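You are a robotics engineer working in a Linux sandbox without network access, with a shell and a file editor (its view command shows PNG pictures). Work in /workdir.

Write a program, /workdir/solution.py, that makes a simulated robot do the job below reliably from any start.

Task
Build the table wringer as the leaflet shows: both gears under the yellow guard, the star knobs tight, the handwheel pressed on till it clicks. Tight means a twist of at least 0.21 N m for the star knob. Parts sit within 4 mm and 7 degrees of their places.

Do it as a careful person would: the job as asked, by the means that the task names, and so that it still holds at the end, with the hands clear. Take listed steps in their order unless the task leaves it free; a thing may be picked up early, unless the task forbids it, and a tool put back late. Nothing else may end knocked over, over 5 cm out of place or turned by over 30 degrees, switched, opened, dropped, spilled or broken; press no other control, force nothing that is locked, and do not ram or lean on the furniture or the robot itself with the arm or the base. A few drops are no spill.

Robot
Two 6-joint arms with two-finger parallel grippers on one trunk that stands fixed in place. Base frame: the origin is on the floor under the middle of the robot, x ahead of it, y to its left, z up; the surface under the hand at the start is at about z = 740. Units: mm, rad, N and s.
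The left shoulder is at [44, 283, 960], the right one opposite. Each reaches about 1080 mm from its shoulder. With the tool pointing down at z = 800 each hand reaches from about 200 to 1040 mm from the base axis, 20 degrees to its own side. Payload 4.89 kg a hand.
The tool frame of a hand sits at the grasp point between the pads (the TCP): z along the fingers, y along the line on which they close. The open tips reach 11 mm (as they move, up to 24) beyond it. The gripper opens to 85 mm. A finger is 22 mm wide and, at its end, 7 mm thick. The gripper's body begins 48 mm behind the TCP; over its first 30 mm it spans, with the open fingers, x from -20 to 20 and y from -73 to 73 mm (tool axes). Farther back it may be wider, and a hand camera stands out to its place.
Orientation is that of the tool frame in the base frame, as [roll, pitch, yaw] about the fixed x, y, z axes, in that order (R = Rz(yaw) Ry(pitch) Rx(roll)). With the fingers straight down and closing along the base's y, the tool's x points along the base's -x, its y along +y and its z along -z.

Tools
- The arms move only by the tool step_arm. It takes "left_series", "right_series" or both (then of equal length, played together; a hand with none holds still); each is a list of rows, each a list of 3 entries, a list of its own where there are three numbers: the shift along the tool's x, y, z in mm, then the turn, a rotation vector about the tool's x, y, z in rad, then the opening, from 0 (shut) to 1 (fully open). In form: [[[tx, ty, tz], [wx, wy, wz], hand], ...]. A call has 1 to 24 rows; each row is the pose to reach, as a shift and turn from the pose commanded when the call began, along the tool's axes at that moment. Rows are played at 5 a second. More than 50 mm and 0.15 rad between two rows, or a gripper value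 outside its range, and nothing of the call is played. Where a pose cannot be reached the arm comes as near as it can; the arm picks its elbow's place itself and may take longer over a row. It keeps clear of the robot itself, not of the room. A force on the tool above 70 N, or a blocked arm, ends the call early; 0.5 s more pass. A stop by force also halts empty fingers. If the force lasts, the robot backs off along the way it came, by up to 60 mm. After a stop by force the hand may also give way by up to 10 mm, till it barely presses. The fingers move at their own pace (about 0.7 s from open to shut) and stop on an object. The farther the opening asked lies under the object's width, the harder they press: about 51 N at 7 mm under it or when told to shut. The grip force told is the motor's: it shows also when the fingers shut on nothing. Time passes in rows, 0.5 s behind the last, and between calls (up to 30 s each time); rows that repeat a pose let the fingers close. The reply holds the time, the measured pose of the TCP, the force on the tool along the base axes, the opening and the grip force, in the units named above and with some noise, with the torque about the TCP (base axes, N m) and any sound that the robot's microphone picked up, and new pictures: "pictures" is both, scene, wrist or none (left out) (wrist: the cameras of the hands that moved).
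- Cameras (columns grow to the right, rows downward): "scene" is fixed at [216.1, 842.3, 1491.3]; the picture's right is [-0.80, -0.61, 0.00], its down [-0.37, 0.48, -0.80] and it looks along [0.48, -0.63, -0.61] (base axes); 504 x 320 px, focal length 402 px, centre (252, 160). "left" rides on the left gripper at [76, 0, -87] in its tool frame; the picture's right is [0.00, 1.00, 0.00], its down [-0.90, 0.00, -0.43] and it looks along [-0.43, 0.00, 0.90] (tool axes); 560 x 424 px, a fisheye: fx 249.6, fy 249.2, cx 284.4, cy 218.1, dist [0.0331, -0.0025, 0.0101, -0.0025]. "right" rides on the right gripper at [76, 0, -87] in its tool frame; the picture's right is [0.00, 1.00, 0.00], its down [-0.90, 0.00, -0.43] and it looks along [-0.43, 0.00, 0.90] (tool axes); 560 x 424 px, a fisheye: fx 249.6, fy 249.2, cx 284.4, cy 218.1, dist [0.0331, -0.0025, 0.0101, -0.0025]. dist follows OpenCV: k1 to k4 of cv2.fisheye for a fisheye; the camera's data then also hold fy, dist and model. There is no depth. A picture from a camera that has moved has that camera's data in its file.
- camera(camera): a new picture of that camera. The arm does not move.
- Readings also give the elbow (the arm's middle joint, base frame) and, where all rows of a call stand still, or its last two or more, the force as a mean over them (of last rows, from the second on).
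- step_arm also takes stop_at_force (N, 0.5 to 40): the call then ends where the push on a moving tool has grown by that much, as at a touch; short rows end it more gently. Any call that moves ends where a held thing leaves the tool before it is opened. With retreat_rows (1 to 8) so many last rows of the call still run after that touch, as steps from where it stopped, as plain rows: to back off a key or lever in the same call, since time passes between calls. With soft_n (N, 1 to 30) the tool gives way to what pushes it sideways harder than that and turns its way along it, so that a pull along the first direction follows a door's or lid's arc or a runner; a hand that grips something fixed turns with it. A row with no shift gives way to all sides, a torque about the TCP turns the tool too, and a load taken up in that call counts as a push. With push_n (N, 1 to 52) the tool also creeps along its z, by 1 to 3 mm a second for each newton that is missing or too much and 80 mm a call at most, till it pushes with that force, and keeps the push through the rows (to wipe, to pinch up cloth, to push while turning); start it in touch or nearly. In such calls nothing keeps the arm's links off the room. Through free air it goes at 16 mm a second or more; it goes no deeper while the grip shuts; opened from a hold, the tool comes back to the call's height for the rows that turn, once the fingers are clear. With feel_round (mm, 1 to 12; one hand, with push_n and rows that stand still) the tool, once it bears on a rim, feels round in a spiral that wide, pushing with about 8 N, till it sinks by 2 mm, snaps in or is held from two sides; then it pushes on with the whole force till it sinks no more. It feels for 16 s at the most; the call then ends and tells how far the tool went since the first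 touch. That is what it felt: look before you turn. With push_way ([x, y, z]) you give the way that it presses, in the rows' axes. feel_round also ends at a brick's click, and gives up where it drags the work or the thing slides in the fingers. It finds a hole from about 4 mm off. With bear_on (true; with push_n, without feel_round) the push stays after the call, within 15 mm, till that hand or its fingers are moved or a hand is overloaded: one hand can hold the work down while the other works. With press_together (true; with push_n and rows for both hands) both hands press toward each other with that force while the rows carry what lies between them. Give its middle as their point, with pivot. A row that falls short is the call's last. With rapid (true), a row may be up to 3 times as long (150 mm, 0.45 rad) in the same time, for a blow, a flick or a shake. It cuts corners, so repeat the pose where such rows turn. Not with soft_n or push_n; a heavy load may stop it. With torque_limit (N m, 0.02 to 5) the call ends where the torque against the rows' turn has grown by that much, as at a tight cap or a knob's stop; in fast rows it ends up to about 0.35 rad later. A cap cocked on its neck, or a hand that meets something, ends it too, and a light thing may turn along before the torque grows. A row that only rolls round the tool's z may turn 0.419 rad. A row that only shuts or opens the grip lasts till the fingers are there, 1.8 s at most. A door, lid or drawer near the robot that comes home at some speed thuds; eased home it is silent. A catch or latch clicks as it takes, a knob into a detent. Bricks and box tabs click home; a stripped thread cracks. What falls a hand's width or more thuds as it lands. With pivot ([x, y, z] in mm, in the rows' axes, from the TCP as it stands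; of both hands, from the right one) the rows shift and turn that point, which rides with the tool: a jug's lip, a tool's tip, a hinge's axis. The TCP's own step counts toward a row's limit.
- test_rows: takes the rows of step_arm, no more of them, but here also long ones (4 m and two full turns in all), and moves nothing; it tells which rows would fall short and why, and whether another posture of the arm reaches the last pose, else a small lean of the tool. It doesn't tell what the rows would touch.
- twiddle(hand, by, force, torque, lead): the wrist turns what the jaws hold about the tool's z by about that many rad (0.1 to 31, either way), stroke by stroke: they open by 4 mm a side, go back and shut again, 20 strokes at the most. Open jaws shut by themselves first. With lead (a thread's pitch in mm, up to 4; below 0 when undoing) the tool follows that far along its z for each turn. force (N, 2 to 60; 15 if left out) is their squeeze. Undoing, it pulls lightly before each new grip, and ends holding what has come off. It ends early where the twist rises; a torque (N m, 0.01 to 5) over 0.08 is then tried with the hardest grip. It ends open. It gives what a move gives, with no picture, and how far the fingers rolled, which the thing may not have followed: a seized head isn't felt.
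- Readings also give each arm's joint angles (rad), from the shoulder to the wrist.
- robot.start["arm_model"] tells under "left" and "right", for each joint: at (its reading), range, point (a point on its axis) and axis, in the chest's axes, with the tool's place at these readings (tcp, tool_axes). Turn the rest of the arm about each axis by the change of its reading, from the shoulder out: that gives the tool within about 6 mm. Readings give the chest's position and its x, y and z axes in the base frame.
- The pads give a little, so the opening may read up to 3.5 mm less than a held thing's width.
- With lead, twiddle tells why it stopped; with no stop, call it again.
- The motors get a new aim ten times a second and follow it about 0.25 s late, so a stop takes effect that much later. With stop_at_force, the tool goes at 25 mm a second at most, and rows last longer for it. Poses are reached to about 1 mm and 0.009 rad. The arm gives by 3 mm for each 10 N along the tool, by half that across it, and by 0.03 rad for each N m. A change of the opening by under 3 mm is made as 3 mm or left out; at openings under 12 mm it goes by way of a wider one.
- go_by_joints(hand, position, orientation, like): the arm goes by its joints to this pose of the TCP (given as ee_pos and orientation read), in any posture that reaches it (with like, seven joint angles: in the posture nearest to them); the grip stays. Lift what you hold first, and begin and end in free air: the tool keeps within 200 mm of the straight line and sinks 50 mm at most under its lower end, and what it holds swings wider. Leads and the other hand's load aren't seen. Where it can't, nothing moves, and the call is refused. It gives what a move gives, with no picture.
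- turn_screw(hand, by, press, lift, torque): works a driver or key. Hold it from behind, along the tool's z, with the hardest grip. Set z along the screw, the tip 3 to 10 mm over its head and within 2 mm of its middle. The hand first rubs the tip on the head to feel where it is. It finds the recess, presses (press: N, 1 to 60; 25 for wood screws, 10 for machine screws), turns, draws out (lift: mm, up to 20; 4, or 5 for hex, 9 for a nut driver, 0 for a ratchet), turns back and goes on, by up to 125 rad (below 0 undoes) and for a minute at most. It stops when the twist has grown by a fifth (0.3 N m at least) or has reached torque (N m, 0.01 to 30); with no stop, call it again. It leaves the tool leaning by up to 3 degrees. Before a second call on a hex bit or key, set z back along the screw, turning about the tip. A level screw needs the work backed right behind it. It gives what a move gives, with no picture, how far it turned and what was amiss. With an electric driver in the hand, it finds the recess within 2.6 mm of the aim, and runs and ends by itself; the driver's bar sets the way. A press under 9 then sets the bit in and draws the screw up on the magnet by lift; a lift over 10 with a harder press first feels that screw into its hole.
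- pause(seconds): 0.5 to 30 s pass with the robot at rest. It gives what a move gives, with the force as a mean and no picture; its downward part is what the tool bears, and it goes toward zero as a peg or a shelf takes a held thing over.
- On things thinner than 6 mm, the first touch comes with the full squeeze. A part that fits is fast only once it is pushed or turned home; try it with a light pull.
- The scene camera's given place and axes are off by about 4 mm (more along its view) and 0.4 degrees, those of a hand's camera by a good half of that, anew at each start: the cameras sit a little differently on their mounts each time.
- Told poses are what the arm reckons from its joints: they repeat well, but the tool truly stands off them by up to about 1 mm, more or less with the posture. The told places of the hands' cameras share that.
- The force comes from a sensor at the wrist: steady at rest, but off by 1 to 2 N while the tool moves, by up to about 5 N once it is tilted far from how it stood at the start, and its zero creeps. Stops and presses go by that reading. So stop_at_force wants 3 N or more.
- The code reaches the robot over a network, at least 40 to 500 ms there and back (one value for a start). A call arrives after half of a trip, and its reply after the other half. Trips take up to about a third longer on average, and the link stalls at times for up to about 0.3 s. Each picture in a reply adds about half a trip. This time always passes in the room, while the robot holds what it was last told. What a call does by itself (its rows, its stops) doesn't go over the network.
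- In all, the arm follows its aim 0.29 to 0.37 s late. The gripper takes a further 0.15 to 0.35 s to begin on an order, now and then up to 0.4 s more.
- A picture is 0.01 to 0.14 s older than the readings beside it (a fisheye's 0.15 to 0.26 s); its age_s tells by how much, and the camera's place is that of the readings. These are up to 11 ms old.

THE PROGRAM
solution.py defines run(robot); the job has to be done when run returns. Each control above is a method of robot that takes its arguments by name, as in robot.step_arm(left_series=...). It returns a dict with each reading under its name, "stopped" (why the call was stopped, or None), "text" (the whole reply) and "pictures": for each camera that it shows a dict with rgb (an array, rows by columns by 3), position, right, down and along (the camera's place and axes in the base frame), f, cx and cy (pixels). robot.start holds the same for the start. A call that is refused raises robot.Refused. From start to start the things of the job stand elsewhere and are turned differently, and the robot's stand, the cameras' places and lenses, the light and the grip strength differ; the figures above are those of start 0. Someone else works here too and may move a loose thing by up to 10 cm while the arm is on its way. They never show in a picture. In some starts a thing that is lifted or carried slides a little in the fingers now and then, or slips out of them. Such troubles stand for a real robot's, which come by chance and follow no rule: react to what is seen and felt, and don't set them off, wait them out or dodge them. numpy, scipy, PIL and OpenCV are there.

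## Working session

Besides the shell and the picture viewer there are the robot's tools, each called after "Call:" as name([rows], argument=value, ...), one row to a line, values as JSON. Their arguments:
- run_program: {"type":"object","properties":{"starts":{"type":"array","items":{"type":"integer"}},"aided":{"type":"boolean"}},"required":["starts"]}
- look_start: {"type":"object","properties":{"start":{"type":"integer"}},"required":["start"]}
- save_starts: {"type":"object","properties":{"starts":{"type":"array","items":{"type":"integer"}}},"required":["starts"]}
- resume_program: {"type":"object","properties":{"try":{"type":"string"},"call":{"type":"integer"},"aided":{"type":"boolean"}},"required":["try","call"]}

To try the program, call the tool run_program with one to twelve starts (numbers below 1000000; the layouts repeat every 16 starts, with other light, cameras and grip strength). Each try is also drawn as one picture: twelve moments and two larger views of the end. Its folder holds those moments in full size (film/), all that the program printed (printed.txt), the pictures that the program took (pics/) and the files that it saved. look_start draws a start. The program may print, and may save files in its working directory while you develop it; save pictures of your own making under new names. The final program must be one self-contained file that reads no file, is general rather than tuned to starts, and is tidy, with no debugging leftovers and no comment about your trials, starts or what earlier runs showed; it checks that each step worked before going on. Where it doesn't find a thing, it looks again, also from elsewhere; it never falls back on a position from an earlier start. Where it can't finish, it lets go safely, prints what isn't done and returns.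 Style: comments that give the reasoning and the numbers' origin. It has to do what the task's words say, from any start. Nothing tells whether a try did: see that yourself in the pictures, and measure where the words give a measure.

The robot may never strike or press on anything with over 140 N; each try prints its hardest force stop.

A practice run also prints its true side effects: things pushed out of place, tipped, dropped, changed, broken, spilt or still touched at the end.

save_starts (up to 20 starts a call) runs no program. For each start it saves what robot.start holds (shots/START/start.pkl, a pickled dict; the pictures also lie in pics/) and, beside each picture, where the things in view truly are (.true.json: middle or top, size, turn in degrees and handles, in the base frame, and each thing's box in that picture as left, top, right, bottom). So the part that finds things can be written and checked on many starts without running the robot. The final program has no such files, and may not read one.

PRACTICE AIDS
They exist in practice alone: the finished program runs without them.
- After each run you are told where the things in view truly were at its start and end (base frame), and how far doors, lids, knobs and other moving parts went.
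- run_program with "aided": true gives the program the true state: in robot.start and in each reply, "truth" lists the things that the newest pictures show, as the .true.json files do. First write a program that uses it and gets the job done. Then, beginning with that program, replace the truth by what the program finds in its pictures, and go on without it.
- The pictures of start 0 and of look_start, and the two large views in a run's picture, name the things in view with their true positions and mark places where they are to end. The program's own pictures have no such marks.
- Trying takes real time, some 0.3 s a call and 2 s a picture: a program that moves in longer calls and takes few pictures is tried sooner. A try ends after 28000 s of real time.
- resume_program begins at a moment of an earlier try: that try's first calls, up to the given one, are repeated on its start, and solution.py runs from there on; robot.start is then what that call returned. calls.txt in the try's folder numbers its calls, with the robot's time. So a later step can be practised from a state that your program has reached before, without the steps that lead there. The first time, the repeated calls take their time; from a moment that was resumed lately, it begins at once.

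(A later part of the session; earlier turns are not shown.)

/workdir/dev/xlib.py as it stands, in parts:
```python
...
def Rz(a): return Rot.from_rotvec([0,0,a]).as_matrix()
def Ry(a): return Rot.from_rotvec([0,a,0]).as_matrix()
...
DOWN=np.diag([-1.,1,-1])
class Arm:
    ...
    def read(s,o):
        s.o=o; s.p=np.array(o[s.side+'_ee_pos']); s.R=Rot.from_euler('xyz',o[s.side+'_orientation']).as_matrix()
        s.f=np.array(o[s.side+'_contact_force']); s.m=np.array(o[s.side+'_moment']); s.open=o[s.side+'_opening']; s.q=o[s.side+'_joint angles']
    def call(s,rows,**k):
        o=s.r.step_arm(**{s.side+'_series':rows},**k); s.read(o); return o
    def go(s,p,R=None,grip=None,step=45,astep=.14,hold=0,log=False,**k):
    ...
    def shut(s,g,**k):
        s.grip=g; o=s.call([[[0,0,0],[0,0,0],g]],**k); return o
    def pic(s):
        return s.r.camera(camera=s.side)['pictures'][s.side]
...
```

View /workdir/view/a.png

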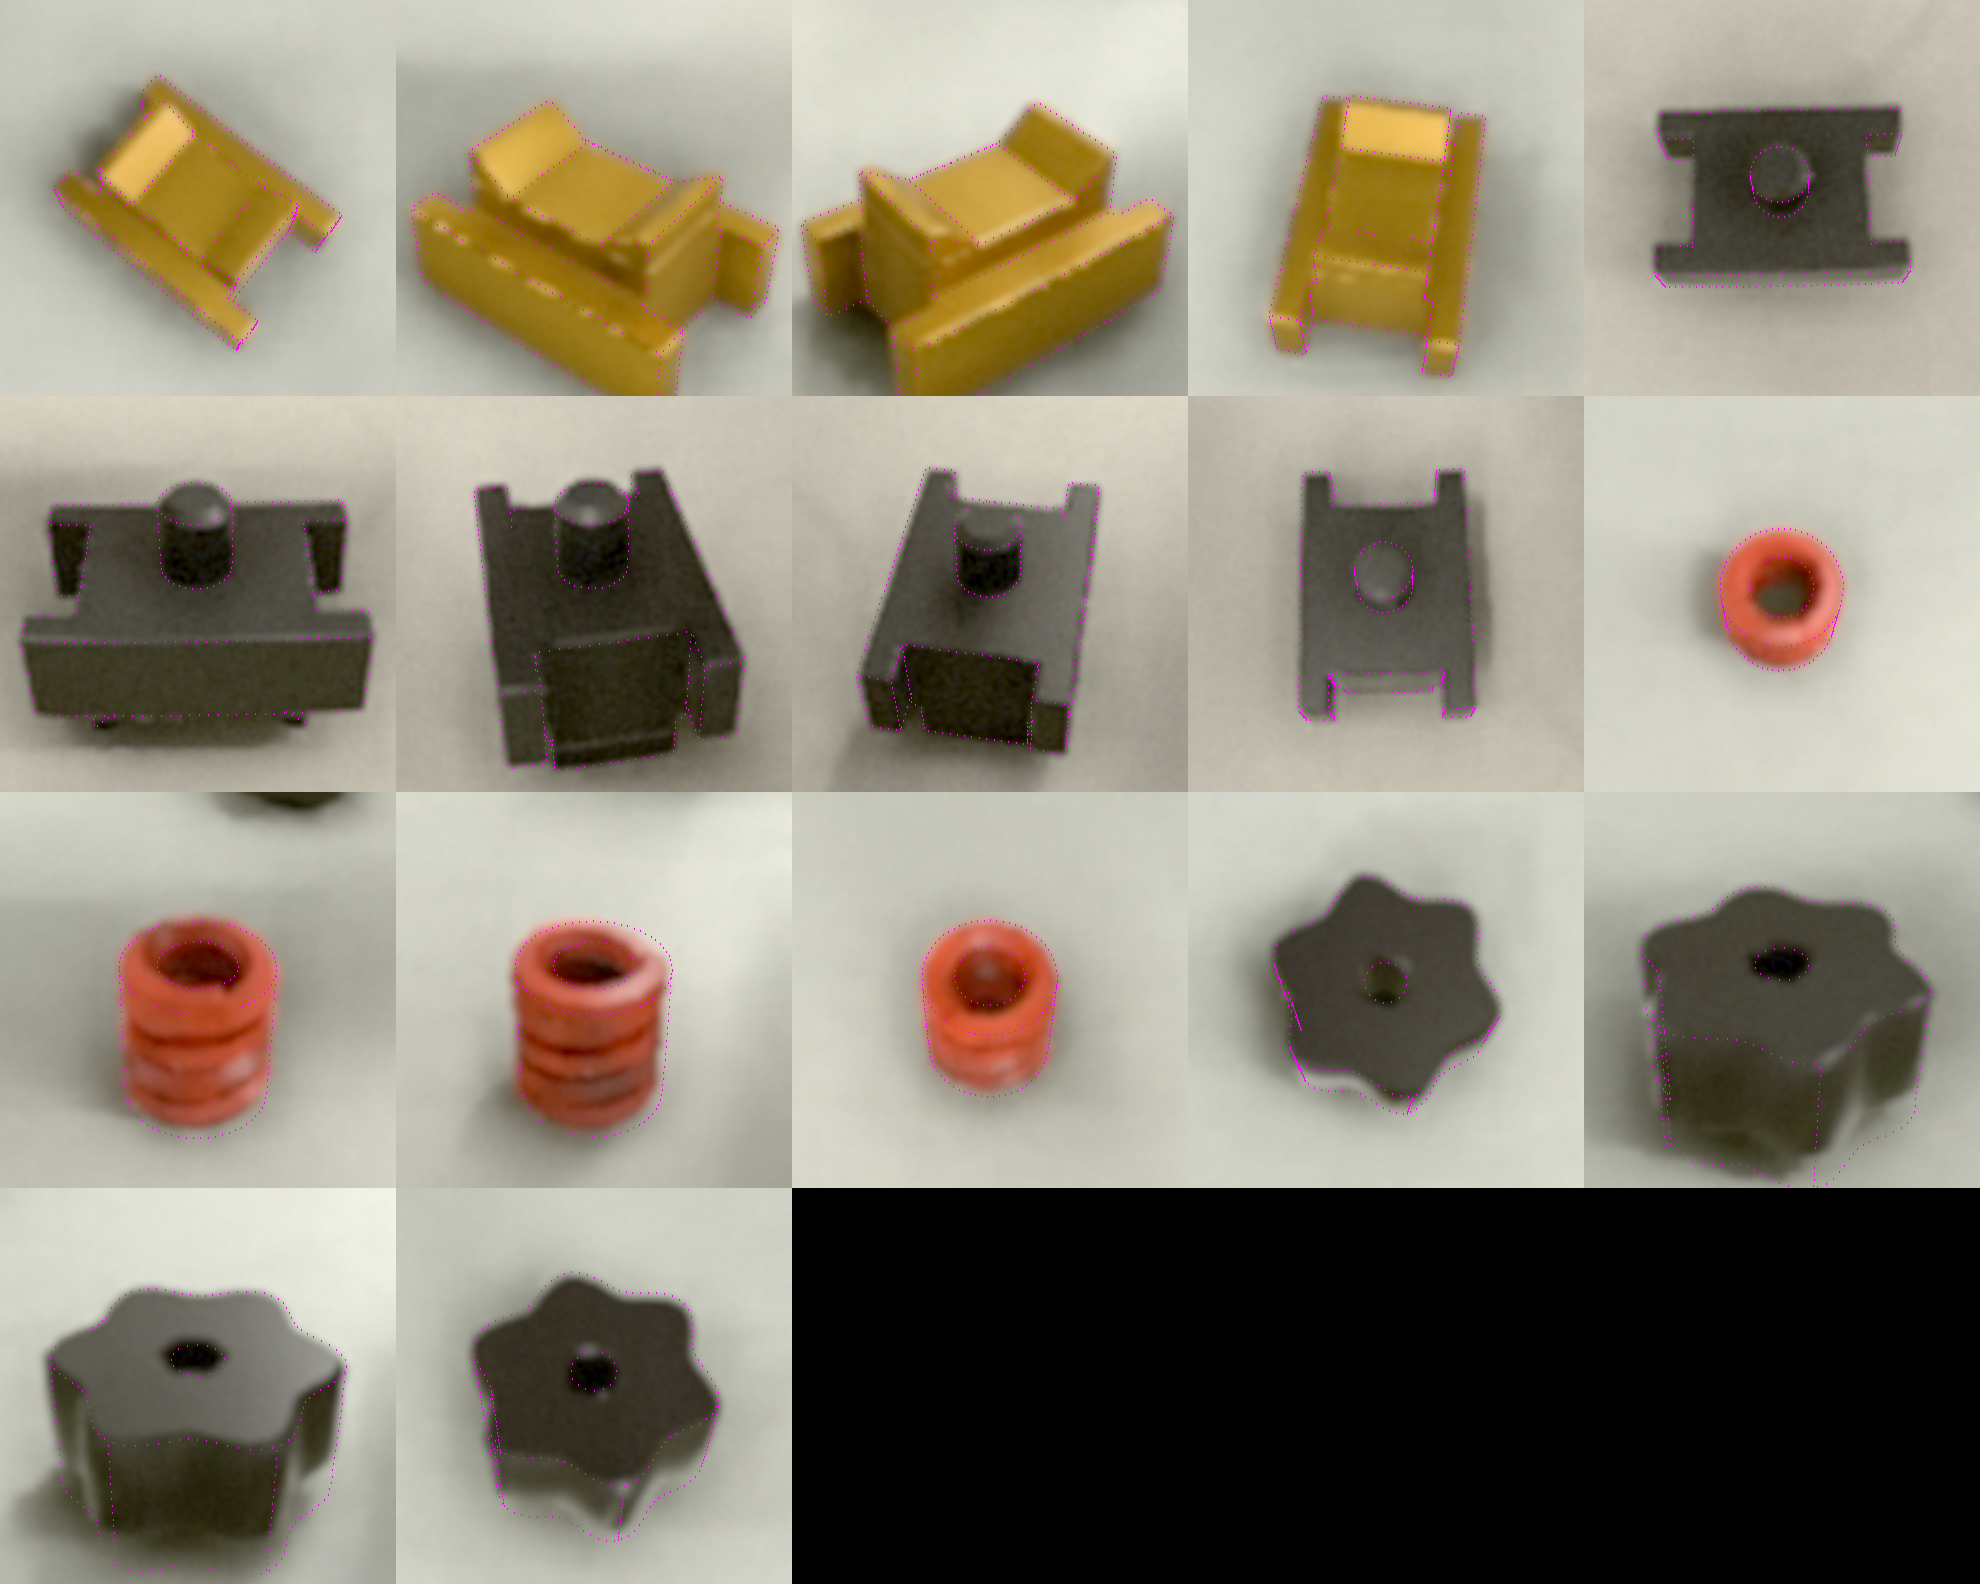

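View /workdir/view/b.png

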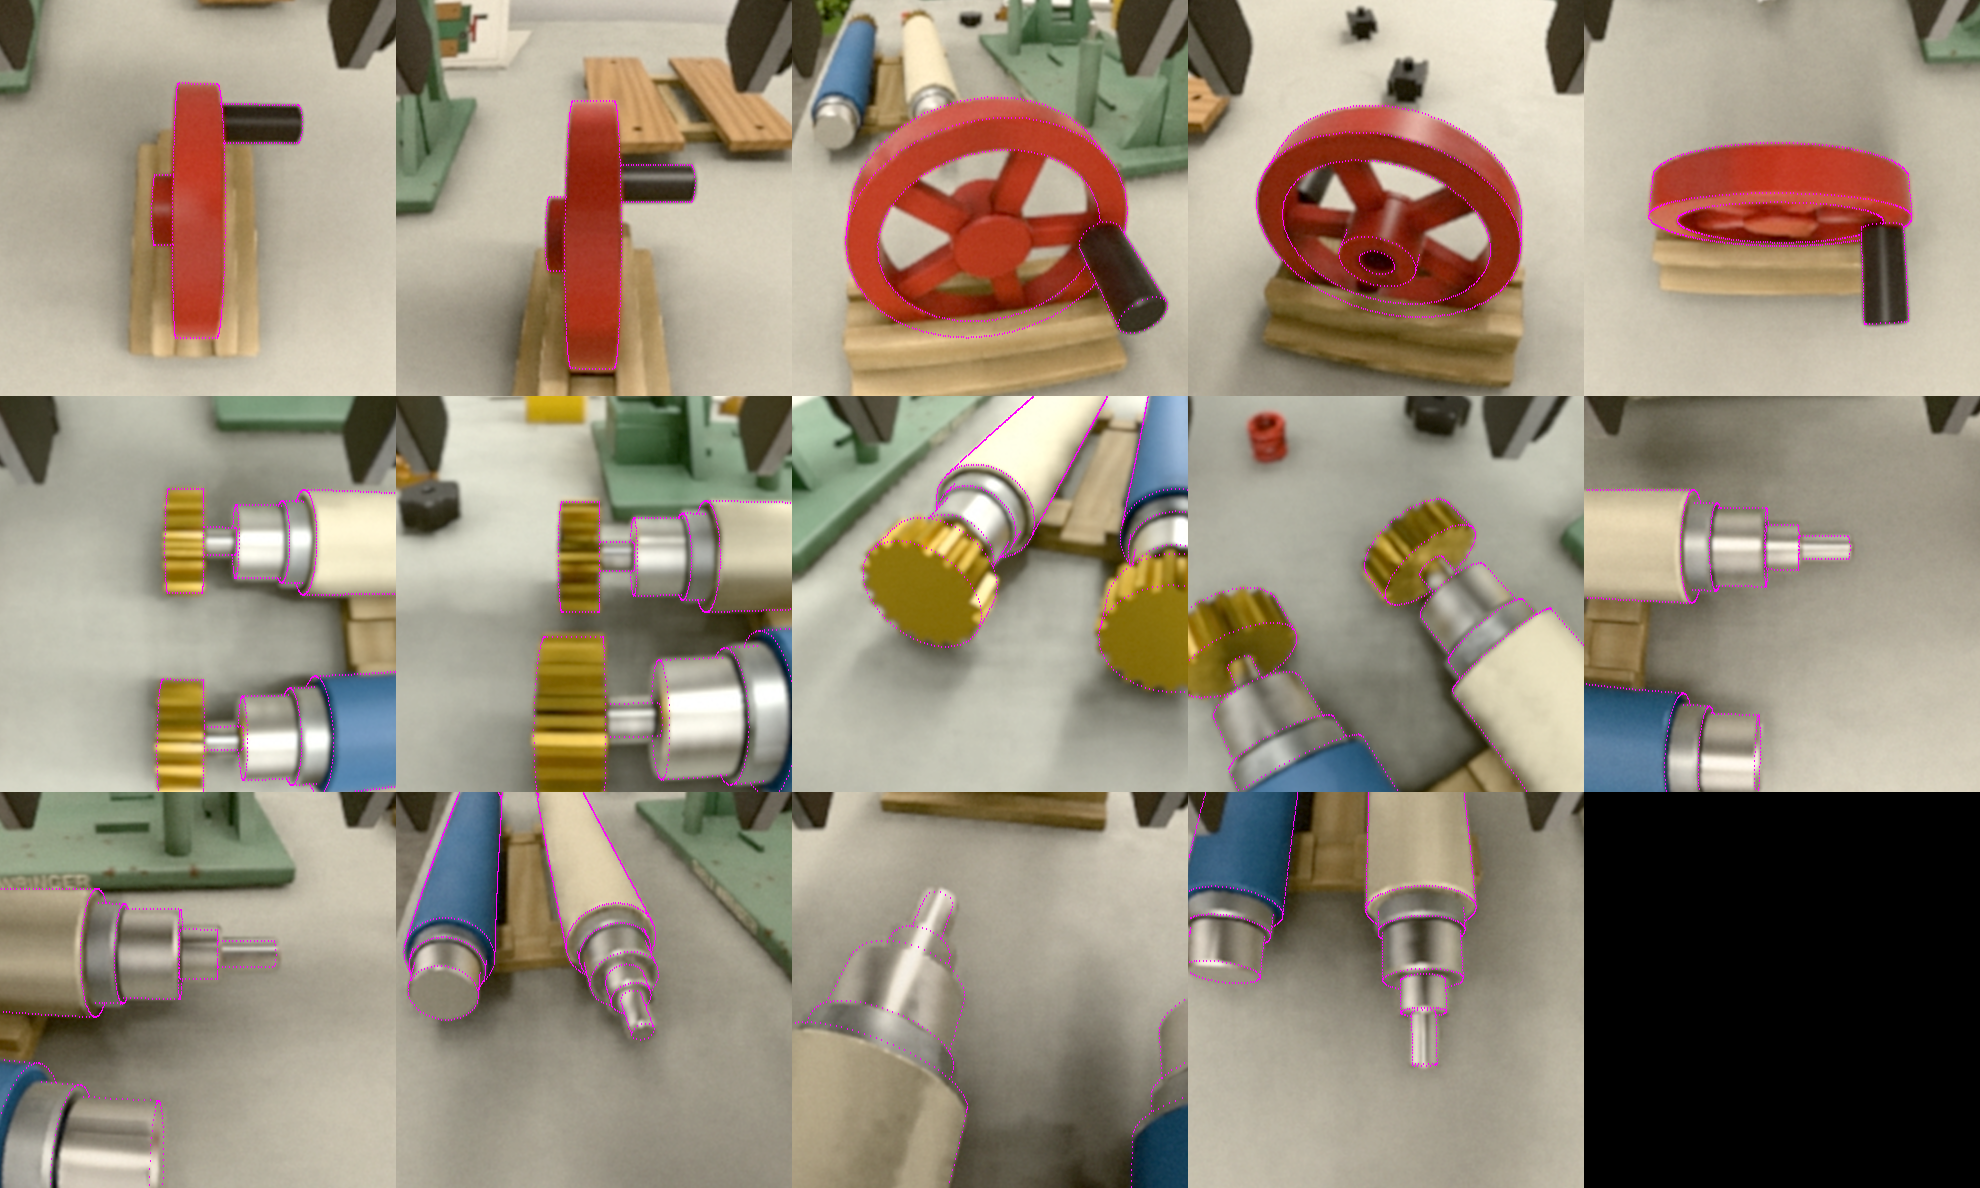

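```bash
cd /workdir; cat > dev/e1.py <<'E'
def err(a,p,R): return np.r_[a.p-p,1000*Rot.from_matrix(a.R@R.T).as_rotvec()].round(1)
def run(robot):
    L,Rr=Arm(robot,'left'),Arm(robot,'right')
    for p,R in [([830,100,950],DOWN),([800,0,960],Ry(-.4)@DOWN@Rz(1.2)),([700,350,800],DOWN@Rz(-1))]:
        p=np.array(p,float); L.go([p[0],p[1],980],R)
        o=L.go(p,R,pictures='wrist'); print('first',err(L,p,R),o['t'])
        o=robot.camera(camera='left'); L.read(o); print('cam',err(L,p,R),o['t'])
        o=robot.pause(seconds=1); L.read(o); print('pause',err(L,p,R),o['t']); L.pic()
        for i in range(5):
            o=L.go(p,R); print(i,err(L,p,R),L.f,o['t'])
        for i in range(6):
            L.call([[[.25,0,0],[0,0,0],1]]); print('step',(R.T@(L.p-p)).round(2),err(L,p,R)[3:])
        for i in range(4):
            L.call([[[0,0,0],[0,0,.002],1]]); print('turn',(R.T@(L.p-p)).round(2),err(L,p,R)[3:])
        L.go([p[0],p[1],980],R)
    # look at the left gripper with the right camera
    Rr.go([560,-300,1000],DOWN)
    L.go([600,60,1010],DOWN@Rz(-np.pi/2))
    R=Rz(np.pi/2)@Ry(-1.0)@DOWN
    Rr.go([600,-90,1100],R,log=True)
    for g in (1,60/85,24/85,0):
        L.shut(g); print(g,L.open,L.o['left_gripper_force'],L.o['t']); robot.pause(seconds=.5); Rr.pic()
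    L.go([600,60,1010],DOWN@Rz(np.pi/2*.02),log=True); Rr.pic()
    L.go([600,60,1010],DOWN@Rz(np.pi/2),log=True); Rr.pic()
    L.shut(1);L.go([600,60,1010],DOWN@Rz(0),log=True); Rr.pic()
    for g in (.9,.8,.7,.68,.66,.62,.5,.4,.3,.2,.1,0): L.shut(g); print(g,g*85,L.open,L.o['t']); L.pic() if g in(.7,.4,.3,.2,0) else 0
    o=robot.test_rows(left_series=[[[-500,0,0],[0,0,0],1]]); print(o['text'])
E
cat dev/xlib.py dev/e1.py > solution.py
```

```text
(no output)
```

Call:
run_program(starts=[13])

```text
start 13: the program crashed; ended at 6 s after 3 calls; force stops 0; side effects: none; picture: runs/006_start13/film.png
truly, at the start (base frame, mm): wringer frame middle [851.0, -24.0, 827.0], turned -87.0 degrees; drip pan middle [938.0, 333.0, 748.0], turned -14.0 degrees; bronze bearing block middle [829.0, 245.0, 750.0], turned 141.0 degrees; black pressure block middle [784.0, -543.0, 754.0], turned -157.0 degrees; red spring middle [687.0, 231.0, 750.0], turned -79.0 degrees; bronze bearing block middle [1015.0, -16.0, 750.0], turned -122.0 degrees; black pressure block middle [723.0, -444.0, 754.0], turned 1.0 degrees; red spring middle [619.0, 224.0, 750.0], turned -4.0 degrees; cream roller middle [695.0, -7.0, 766.0], turned -1.0 degrees; blue roller middle [632.0, 7.0, 766.0], turned -1.0 degrees; feed board middle [937.0, -295.0, 756.0], turned 3.0 degrees; feed board middle [941.0, -385.0, 756.0], turned 3.0 degrees; yellow gear guard middle [972.0, 160.0, 784.0], turned -6.0 degrees; top bar middle [828.0, 489.0, 746.0], turned -161.0 degrees; star knob middle [769.0, 209.0, 749.0], turned 135.0 degrees; star knob middle [641.0, 531.0, 749.0], turned 71.0 degrees
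truly, at the end (base frame, mm): wringer frame middle [851.0, -24.0, 827.0], turned -87.0 degrees; drip pan middle [938.0, 333.0, 748.0], turned -14.0 degrees; bronze bearing block middle [829.0, 245.0, 750.0], turned 141.0 degrees; black pressure block middle [784.0, -543.0, 754.0], turned -157.0 degrees; red spring middle [687.0, 231.0, 750.0], turned -79.0 degrees; bronze bearing block middle [1015.0, -16.0, 750.0], turned -122.0 degrees; black pressure block middle [723.0, -444.0, 754.0], turned 1.0 degrees; red spring middle [619.0, 224.0, 750.0], turned -4.0 degrees; cream roller middle [695.0, -7.0, 766.0], turned -1.0 degrees; blue roller middle [632.0, 7.0, 766.0], turned -1.0 degrees; feed board middle [937.0, -295.0, 756.0], turned 3.0 degrees; feed board middle [941.0, -385.0, 756.0], turned 3.0 degrees; yellow gear guard middle [972.0, 160.0, 784.0], turned -6.0 degrees; top bar middle [828.0, 489.0, 746.0], turned -161.0 degrees; star knob middle [769.0, 209.0, 749.0], turned 135.0 degrees; star knob middle [641.0, 531.0, 749.0], turned 71.0 degrees
first [ 0.2 -1.2 -0.6 -0.4  0.  -1.6] 5.1
Traceback (most recent call last):
  File "solution.py", line 81, in run
    o=robot.camera(camera='left'); L.read(o); print('cam',err(L,p,R),o['t'])
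                                   ~~~~~~^^^
  File "solution.py", line 11, in read
    s.o=o; s.p=np.array(o[s.side+'_ee_pos']); s.R=Rot.from_euler('xyz',o[s.side+'_orientation']).as_matrix()
                        ~^^^^^^^^^^^^^^^^^^
KeyError: 'left_ee_pos'
```

```bash
cd /workdir; cat runs/006*/printed.txt; ls runs/006*/pics/*.png
```

```text
first [ 0.2 -1.2 -0.6 -0.4  0.  -1.6] 5.1
Traceback (most recent call last):
  File "solution.py", line 81, in run
    o=robot.camera(camera='left'); L.read(o); print('cam',err(L,p,R),o['t'])
                                   ~~~~~~^^^
  File "solution.py", line 11, in read
    s.o=o; s.p=np.array(o[s.side+'_ee_pos']); s.R=Rot.from_euler('xyz',o[s.side+'_orientation']).as_matrix()
                        ~^^^^^^^^^^^^^^^^^^
KeyError: 'left_ee_pos'
runs/006_start13/pics/000_left.png
runs/006_start13/pics/000_right.png
runs/006_start13/pics/000_scene.png
runs/006_start13/pics/002_left.png
runs/006_start13/pics/004_left.png
```

```bash
cd /workdir; sed -i "s/o=robot.camera(camera='left'); L.read(o); print('cam',err(L,p,R),o\['t'\])/o=robot.camera(camera='left'); print('cam',list(o.keys()))/" dev/e1.py; cat dev/xlib.py dev/e1.py > solution.py
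```

```text
(no output)
```

Call:
run_program(starts=[13])

```text
start 13: the program ran to its end; ended at 131 s after 103 calls; force stops 0; side effects: none; picture: runs/007_start13/film.png
truly, at the start (base frame, mm): wringer frame middle [851.0, -24.0, 827.0], turned -87.0 degrees; drip pan middle [938.0, 333.0, 748.0], turned -14.0 degrees; bronze bearing block middle [829.0, 245.0, 750.0], turned 141.0 degrees; black pressure block middle [784.0, -543.0, 754.0], turned -157.0 degrees; red spring middle [687.0, 231.0, 750.0], turned -79.0 degrees; bronze bearing block middle [1015.0, -16.0, 750.0], turned -122.0 degrees; black pressure block middle [723.0, -444.0, 754.0], turned 1.0 degrees; red spring middle [619.0, 224.0, 750.0], turned -4.0 degrees; cream roller middle [695.0, -7.0, 766.0], turned -1.0 degrees; blue roller middle [632.0, 7.0, 766.0], turned -1.0 degrees; feed board middle [937.0, -295.0, 756.0], turned 3.0 degrees; feed board middle [941.0, -385.0, 756.0], turned 3.0 degrees; yellow gear guard middle [972.0, 160.0, 784.0], turned -6.0 degrees; top bar middle [828.0, 489.0, 746.0], turned -161.0 degrees; star knob middle [769.0, 209.0, 749.0], turned 135.0 degrees; star knob middle [641.0, 531.0, 749.0], turned 71.0 degrees
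truly, at the end (base frame, mm): wringer frame middle [851.0, -24.0, 827.0], turned -87.0 degrees; drip pan middle [938.0, 333.0, 748.0], turned -14.0 degrees; bronze bearing block middle [829.0, 245.0, 750.0], turned 141.0 degrees; black pressure block middle [784.0, -543.0, 754.0], turned -157.0 degrees; red spring middle [687.0, 231.0, 750.0], turned -79.0 degrees; bronze bearing block middle [1015.0, -16.0, 750.0], turned -122.0 degrees; black pressure block middle [723.0, -444.0, 754.0], turned 1.0 degrees; red spring middle [619.0, 224.0, 750.0], turned -4.0 degrees; cream roller middle [695.0, -7.0, 766.0], turned -1.0 degrees; blue roller middle [632.0, 7.0, 766.0], turned -1.0 degrees; feed board middle [937.0, -295.0, 756.0], turned 3.0 degrees; feed board middle [941.0, -385.0, 756.0], turned 3.0 degrees; yellow gear guard middle [972.0, 160.0, 784.0], turned -6.0 degrees; top bar middle [828.0, 489.0, 746.0], turned -161.0 degrees; star knob middle [769.0, 209.0, 749.0], turned 135.0 degrees; star knob middle [641.0, 531.0, 749.0], turned 71.0 degrees
.4
3 [ 0.6  0.2  0.9 -2.8 -2.3 -1.5] [-0.2  0.4 -0.3] 35.4
4 [-0.3 -0.  -0.2  6.3 -1.1  5.8] [ 0.3  0.2 -0.1] 36.5
step [ 0.18 -0.45  0.12] [ 6.3 -1.1  5.8]
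step [ 1.   -0.37  0.13] [ 6.  -0.2  5.6]
step [ 1.   -0.37  0.13] [ 6.  -0.2  5.6]
step [ 1.   -0.37  0.13] [ 6.  -0.2  5.6]
step [ 1.   -0.37  0.13] [ 6.  -0.2  5.6]
step [ 1.   -0.37  0.13] [ 6.  -0.2  5.6]
turn [ 1.   -0.37  0.13] [ 6.  -0.2  5.6]
turn [ 1.02 -0.41  0.23] [ 5.7  0.7 -3.5]
turn [ 1.1  -0.33  0.13] [ 5.7  0.7 -3.5]
turn [ 1.1  -0.33  0.13] [ 5.7  0.7 -3.5]
first [-1.2  0.8 -0.8  5.3  0.9 -3.4] 55.7
cam ['stopped', 'text', 'taken', 'pictures']
pause [-1.1  0.8 -0.8  5.3  0.9 -3.4] 58.1
0 [ 0.4  0.3  0.1 -5.3 -0.9 -3.4] [ 0.  -0.4 -0.3] 59.5
1 [-0.2  0.1  0.1  4.5  1.4  5.6] [-0.2 -0.1  0.1] 60.6
2 [-0.6 -0.1  0.3 -5.3 -0.9 -3.4] [ 0.1 -0.6  0.1] 61.6
3 [0.5 0.  0.4 4.5 1.4 5.6] [-0.1 -0.5 -0.4] 62.7
4 [ 0.4  0.  -0.8 -4.5 -1.4 -3.4] [-0.3 -0.2 -0.1] 63.7
step [-0.22 -0.34  0.7 ] [-4.5 -1.4 -3.4]
step [0.35 0.37 0.8 ] [-4.5 -1.4 -3.4]
step [0.3  0.28 0.6 ] [-4.5 -1.4 -3.4]
step [ 1.06 -0.2   0.6 ] [-4.5 -1.4 -3.4]
step [ 1.06 -0.2   0.6 ] [-4.5 -1.4 -3.4]
step [ 1.06 -0.2   0.6 ] [-4.5 -1.4 -3.4]
turn [ 1.06 -0.2   0.6 ] [-4.5 -1.4 -3.4]
turn [ 1.06 -0.2   0.6 ] [-4.5 -1.4 -3.4]
turn [ 1.06 -0.2   0.6 ] [ -4.5  -1.4 -12.4]
turn [ 1.06 -0.2   0.6 ] [ -4.5  -1.4 -12.4]
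right go [ 600.  -90. 1100.] -> [ 599.3  -89.6 1099.5] aerr [-0.002  -0.0019 -0.0032] f [ 1.   0.7 -0.7] m [-0.03  0.09  0.  ] open 85.3 stop None t 84.1
1 85.3 0.1 86.0
0.7058823529411765 60.5 0.0 89.3
0.2823529411764706 24.3 0.0 92.6
0 0.0 34.2 96.0
left go [ 600.   60. 1010.] -> [ 600.    59.6 1010.1] aerr [ 0.0016 -0.      0.0018] f [-0.2 -0.5 -0.2] m [ 0.07 -0.04 -0.01] open 0.0 stop None t 100.9
left go [ 600.   60. 1010.] -> [ 600.1   60.4 1010.2] aerr [-0.001   0.0004  0.0002] f [-0.3 -0.5 -0.1] m [ 0.07 -0.05  0.  ] open 0.0 stop None t 104.5
left go [ 600.   60. 1010.] -> [ 600.1   60.2 1010.2] aerr [ 0.0016 -0.002   0.0056] f [-0.5 -0.2 -0.2] m [ 0.02 -0.09  0.01] open 85.3 stop None t 110.2
0.9 76.5 77.2 112.3
0.8 68.0 68.3 114.0
0.7 59.49999999999999 59.1 115.4
0.68 57.800000000000004 59.1 116.9
0.66 56.1 56.4 118.5
0.62 52.7 53.2 120.2
0.5 42.5 42.4 121.6
0.4 34.0 34.3 122.9
0.3 25.5 25.1 124.7
0.2 17.0 17.3 126.5
0.1 8.5 8.9 128.5
0 0 0.0 129.9
left hand would fall short: row 1 (row 1: joint 3 at its end (1 is at the shoulder); short by 242.0 mm and 0.0 rad; no clear posture reaches the last pose from here)
```

```bash
cd /workdir; d=$(ls -d runs/* | tail -1); echo $d; head -50 $d/printed.txt; ls $d/pics/*.png | xargs -n1 basename | tr '\n' ' '
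```

```text
runs/007_start13
first [ 0.2 -1.2 -0.6 -0.4  0.  -1.6] 5.1
cam ['stopped', 'text', 'taken', 'pictures']
pause [ 0.2 -1.3 -0.5 -0.4  0.  -1.6] 7.4
0 [-0.3  0.5 -0.4 -0.4  0.  -1.6] [-0.4  0.   0.3] 8.9
1 [ 1.  -0.1  0.4 -0.6 -0.   6.6] [-0.3 -0.4 -0.1] 10.0
2 [-0.3  0.5 -0.1 -0.6  0.  -1.6] [-0.1 -0.3 -0.3] 11.0
3 [ 0.1 -0.7 -0.3 -0.6  0.  -1.6] [-0.2  0.2  0.1] 12.1
4 [-0.5  0.4  0.6 -0.6  0.  -1.6] [-0.1  0.1  0.2] 13.1
step [ 0.4  0.4 -0.5] [-0.6  0.  -1.6]
step [ 0.4  0.4 -0.5] [-0.6  0.  -1.6]
step [ 1.2 -0.2 -0.6] [-0.6  0.  -1.6]
step [ 1.2 -0.2 -0.6] [-0.6  0.  -1.6]
step [ 1.2 -0.2 -0.6] [-0.6  0.  -1.6]
step [ 1.2 -0.2 -0.6] [-0.6  0.  -1.6]
turn [ 1.2 -0.2 -0.6] [-0.6  0.  -1.6]
turn [ 1.2 -0.2 -0.6] [-0.6  0.  -1.6]
turn [ 1.2 -0.2 -0.6] [-0.6  0.  -1.6]
turn [ 1.2 -0.2 -0.6] [-0.6  0.  -1.6]
first [ 0.4 -0.9  0.  -2.8 -2.3 -3.5] 28.5
cam ['stopped', 'text', 'taken', 'pictures']
pause [ 0.6 -0.9 -0.2 -2.8 -2.3 -3.5] 30.8
0 [-0.8 -0.2 -0.2 -3.6  5.8  6.4] [-0.1  0.4 -0.1] 32.3
1 [ 0.7 -0.   0.1  6.3 -1.1 -3.2] [-0.4  0.2 -0.3] 33.3
2 [-0.5 -0.1 -0.3 -2.8 -2.3 -1.5] [0.3 0.5 0. ] 34.4
3 [ 0.6  0.2  0.9 -2.8 -2.3 -1.5] [-0.2  0.4 -0.3] 35.4
4 [-0.3 -0.  -0.2  6.3 -1.1  5.8] [ 0.3  0.2 -0.1] 36.5
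step [ 0.18 -0.45  0.12] [ 6.3 -1.1  5.8]
step [ 1.   -0.37  0.13] [ 6.  -0.2  5.6]
step [ 1.   -0.37  0.13] [ 6.  -0.2  5.6]
step [ 1.   -0.37  0.13] [ 6.  -0.2  5.6]
step [ 1.   -0.37  0.13] [ 6.  -0.2  5.6]
step [ 1.   -0.37  0.13] [ 6.  -0.2  5.6]
turn [ 1.   -0.37  0.13] [ 6.  -0.2  5.6]
turn [ 1.02 -0.41  0.23] [ 5.7  0.7 -3.5]
turn [ 1.1  -0.33  0.13] [ 5.7  0.7 -3.5]
turn [ 1.1  -0.33  0.13] [ 5.7  0.7 -3.5]
first [-1.2  0.8 -0.8  5.3  0.9 -3.4] 55.7
cam ['stopped', 'text', 'taken', 'pictures']
pause [-1.1  0.8 -0.8  5.3  0.9 -3.4] 58.1
0 [ 0.4  0.3  0.1 -5.3 -0.9 -3.4] [ 0.  -0.4 -0.3] 59.5
1 [-0.2  0.1  0.1  4.5  1.4  5.6] [-0.2 -0.1  0.1] 60.6
2 [-0.6 -0.1  0.3 -5.3 -0.9 -3.4] [ 0.1 -0.6  0.1] 61.6
3 [0.5 0.  0.4 4.5 1.4 5.6] [-0.1 -0.5 -0.4] 62.7
4 [ 0.4  0.  -0.8 -4.5 -1.4 -3.4] [-0.3 -0.2 -0.1] 63.7
step [-0.22 -0.34  0.7 ] [-4.5 -1.4 -3.4]
step [0.35 0.37 0.8 ] [-4.5 -1.4 -3.4]
step [0.3  0.28 0.6 ] [-4.5 -1.4 -3.4]
step [ 1.06 -0.2   0.6 ] [-4.5 -1.4 -3.4]
step [ 1.06 -0.2   0.6 ] [-4.5 -1.4 -3.4]
step [ 1.06 -0.2   0.6 ] [-4.5 -1.4 -3.4]
000_left.png 000_right.png 000_scene.png 002_left.png 004_left.png 006_left.png 028_left.png 029_left.png 031_left.png 053_left.png 054_left.png 057_left.png 084_right.png 087_right.png 091_right.png 094_right.png 097_right.png 099_right.png 103_right.png 108_left.png 115_left.png 117_left.png 120_left.png 123_left.png 
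```

```bash
cd /workdir; ls; ls dev runs view | head -150; cat dev/xlib.py
```

```text
dev
pics
runs
shots
solution.py
start0
view
dev:
e1.py
eng.py
fr.pkl
geo.py
models.py
sheet.py
show.py
show2.py
t1.py
t2.py
t3.py
t4.py
t5.py
views.txt
views_survey13.txt
xlib.py

runs:
002_start5
003_start0
004_start13
005_start13
006_start13
007_start13

view:
a.png
b.png
c.png
l0a.png
l1a.png
l2a.png
lb.png
lc.png
import numpy as np, time, pickle
from scipy.spatial.transform import Rotation as Rot
def Rz(a): return Rot.from_rotvec([0,0,a]).as_matrix()
def Ry(a): return Rot.from_rotvec([0,a,0]).as_matrix()
def Rx(a): return Rot.from_rotvec([a,0,0]).as_matrix()
DOWN=np.diag([-1.,1,-1])
class Arm:
    def __init__(s,robot,side):
        s.r=robot; s.side=side; s.read(robot.start); s.grip=min(1,s.open/85)
    def read(s,o):
        s.o=o; s.p=np.array(o[s.side+'_ee_pos']); s.R=Rot.from_euler('xyz',o[s.side+'_orientation']).as_matrix()
        s.f=np.array(o[s.side+'_contact_force']); s.m=np.array(o[s.side+'_moment']); s.open=o[s.side+'_opening']; s.q=o[s.side+'_joint angles']
    def call(s,rows,**k):
        o=s.r.step_arm(**{s.side+'_series':rows},**k); s.read(o); return o
    def go(s,p,R=None,grip=None,step=45,astep=.14,hold=0,log=False,**k):
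        p=np.array(p,float); R=s.R if R is None else R
        if grip is not None: s.grip=grip
        while True:
            d=s.R.T@(p-s.p); w=Rot.from_matrix(s.R.T@R).as_rotvec()
            n=int(max(1,np.ceil(np.linalg.norm(d)/step),np.ceil(np.linalg.norm(w)/astep)))
            m=min(n,24-hold)
            rows=[[(d*i/n).tolist(),(w*i/n).tolist(),s.grip] for i in range(1,m+1)]
            if m==n: rows+=[rows[-1]]*hold
            kk=dict(k)
            if m<n: kk.pop('pictures',None)
            o=s.call(rows,**kk)
            if log or o['stopped']: print(s.side,'go',p.round(1),'->',s.p,'aerr',np.round(Rot.from_matrix(s.R@R.T).as_rotvec(),4),'f',s.f,'m',s.m,'open',s.open,'stop',o['stopped'],'t',o['t'])
            if m==n or o['stopped']: return o
    def shut(s,g,**k):
        s.grip=g; o=s.call([[[0,0,0],[0,0,0],g]],**k); return o
    def pic(s):
        return s.r.camera(camera=s.side)['pictures'][s.side]
class Kin:
    def __init__(s,start,side):
        m=start['arm_model'][side]; k=[0,1,3,4,5,6]
        C=np.array(start['chest axes'],float).T; c=np.array(start['chest position'],float)
        s.q0=np.array(m['at'])[k]; s.lim=np.array(m['range'])[k]
        s.pt=np.array(m['point'])[k]@C.T+c; s.ax=np.array(m['axis'])[k]@C.T; s.ax/=np.linalg.norm(s.ax,axis=1)[:,None]
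        s.p0=C@np.array(m['tcp'])+c; s.R0=C@np.array(m['tool_axes']).T
    def fk(s,q):
        R=np.eye(3); t=np.zeros(3); pts=[]; axs=[]
        for i in range(6):
            pts.append(R@s.pt[i]+t); axs.append(R@s.ax[i])
            Q=Rot.from_rotvec(s.ax[i]*(q[i]-s.q0[i])).as_matrix()
            t=t+R@(s.pt[i]-Q@s.pt[i]); R=R@Q
        return R@s.p0+t,R@s.R0,np.array(pts),np.array(axs)
    def ik(s,p,R,q=None):
        q=(s.q0 if q is None else q).copy()
        for _ in range(60):
            P,Q,pts,axs=s.fk(q)
            e=np.r_[p-P,300*Rot.from_matrix(R@Q.T).as_rotvec()]
            if np.linalg.norm(e)<.05: return q
            J=np.vstack([np.cross(axs,P-pts).T,300*axs.T])
            d=np.linalg.solve(J.T@J+25*np.eye(6),J.T@e); d*=min(1,.3/np.abs(d).max())
            q=np.clip(q+d,s.lim[:,0]+.02,s.lim[:,1]-.02)
        return None
def seg(a,b,r,n):
    return np.c_[np.linspace(a,b,n),np.full(n,r)]
TOOL=np.vstack([seg([0,46,3],[0,46,-30],13,3),seg([0,-46,3],[0,-46,-30],13,3),seg([0,-53,-62],[0,53,-62],22,5),seg([0,-35,-90],[0,35,-90],28,3),seg([0,0,-100],[0,0,-250],45,5),seg([85,-10,-102],[85,10,-102],28,2),seg([45,0,-125],[70,0,-115],20,2)])
def spheres(K,q):
    P,R,pts,axs=K.fk(q)
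    T=TOOL.copy(); T[:,:3]=T[:,:3]@R.T+P
    return np.vstack([T,seg(pts[2],pts[3],42,10),seg(pts[3]-(pts[4]-pts[3])*.16,pts[4],44,4),seg(pts[4],pts[5],44,3)])
def clearance(S,boxes):
    c=(S[:,2]-S[:,3]-740).min()
    for x,y,yaw,a,b,top in boxes:
        L=(S[:,:3]-[x,y,740])@Rz(np.radians(yaw))
        d=np.maximum(np.abs(L)-[a/2,b/2,top-740],0)
        c=min(c,(np.linalg.norm(d,axis=1)-S[:,3]).min())
    return c
def view_pose(T,dist,tilt,az,roll=0,off=.25):
    R=Rz(az)@Ry(-tilt)@DOWN@Rz(roll)
    c=np.array(T,float)-dist*(R@[-np.sin(off),0,np.cos(off)])
    return c-R@[76,0,-87],R
```

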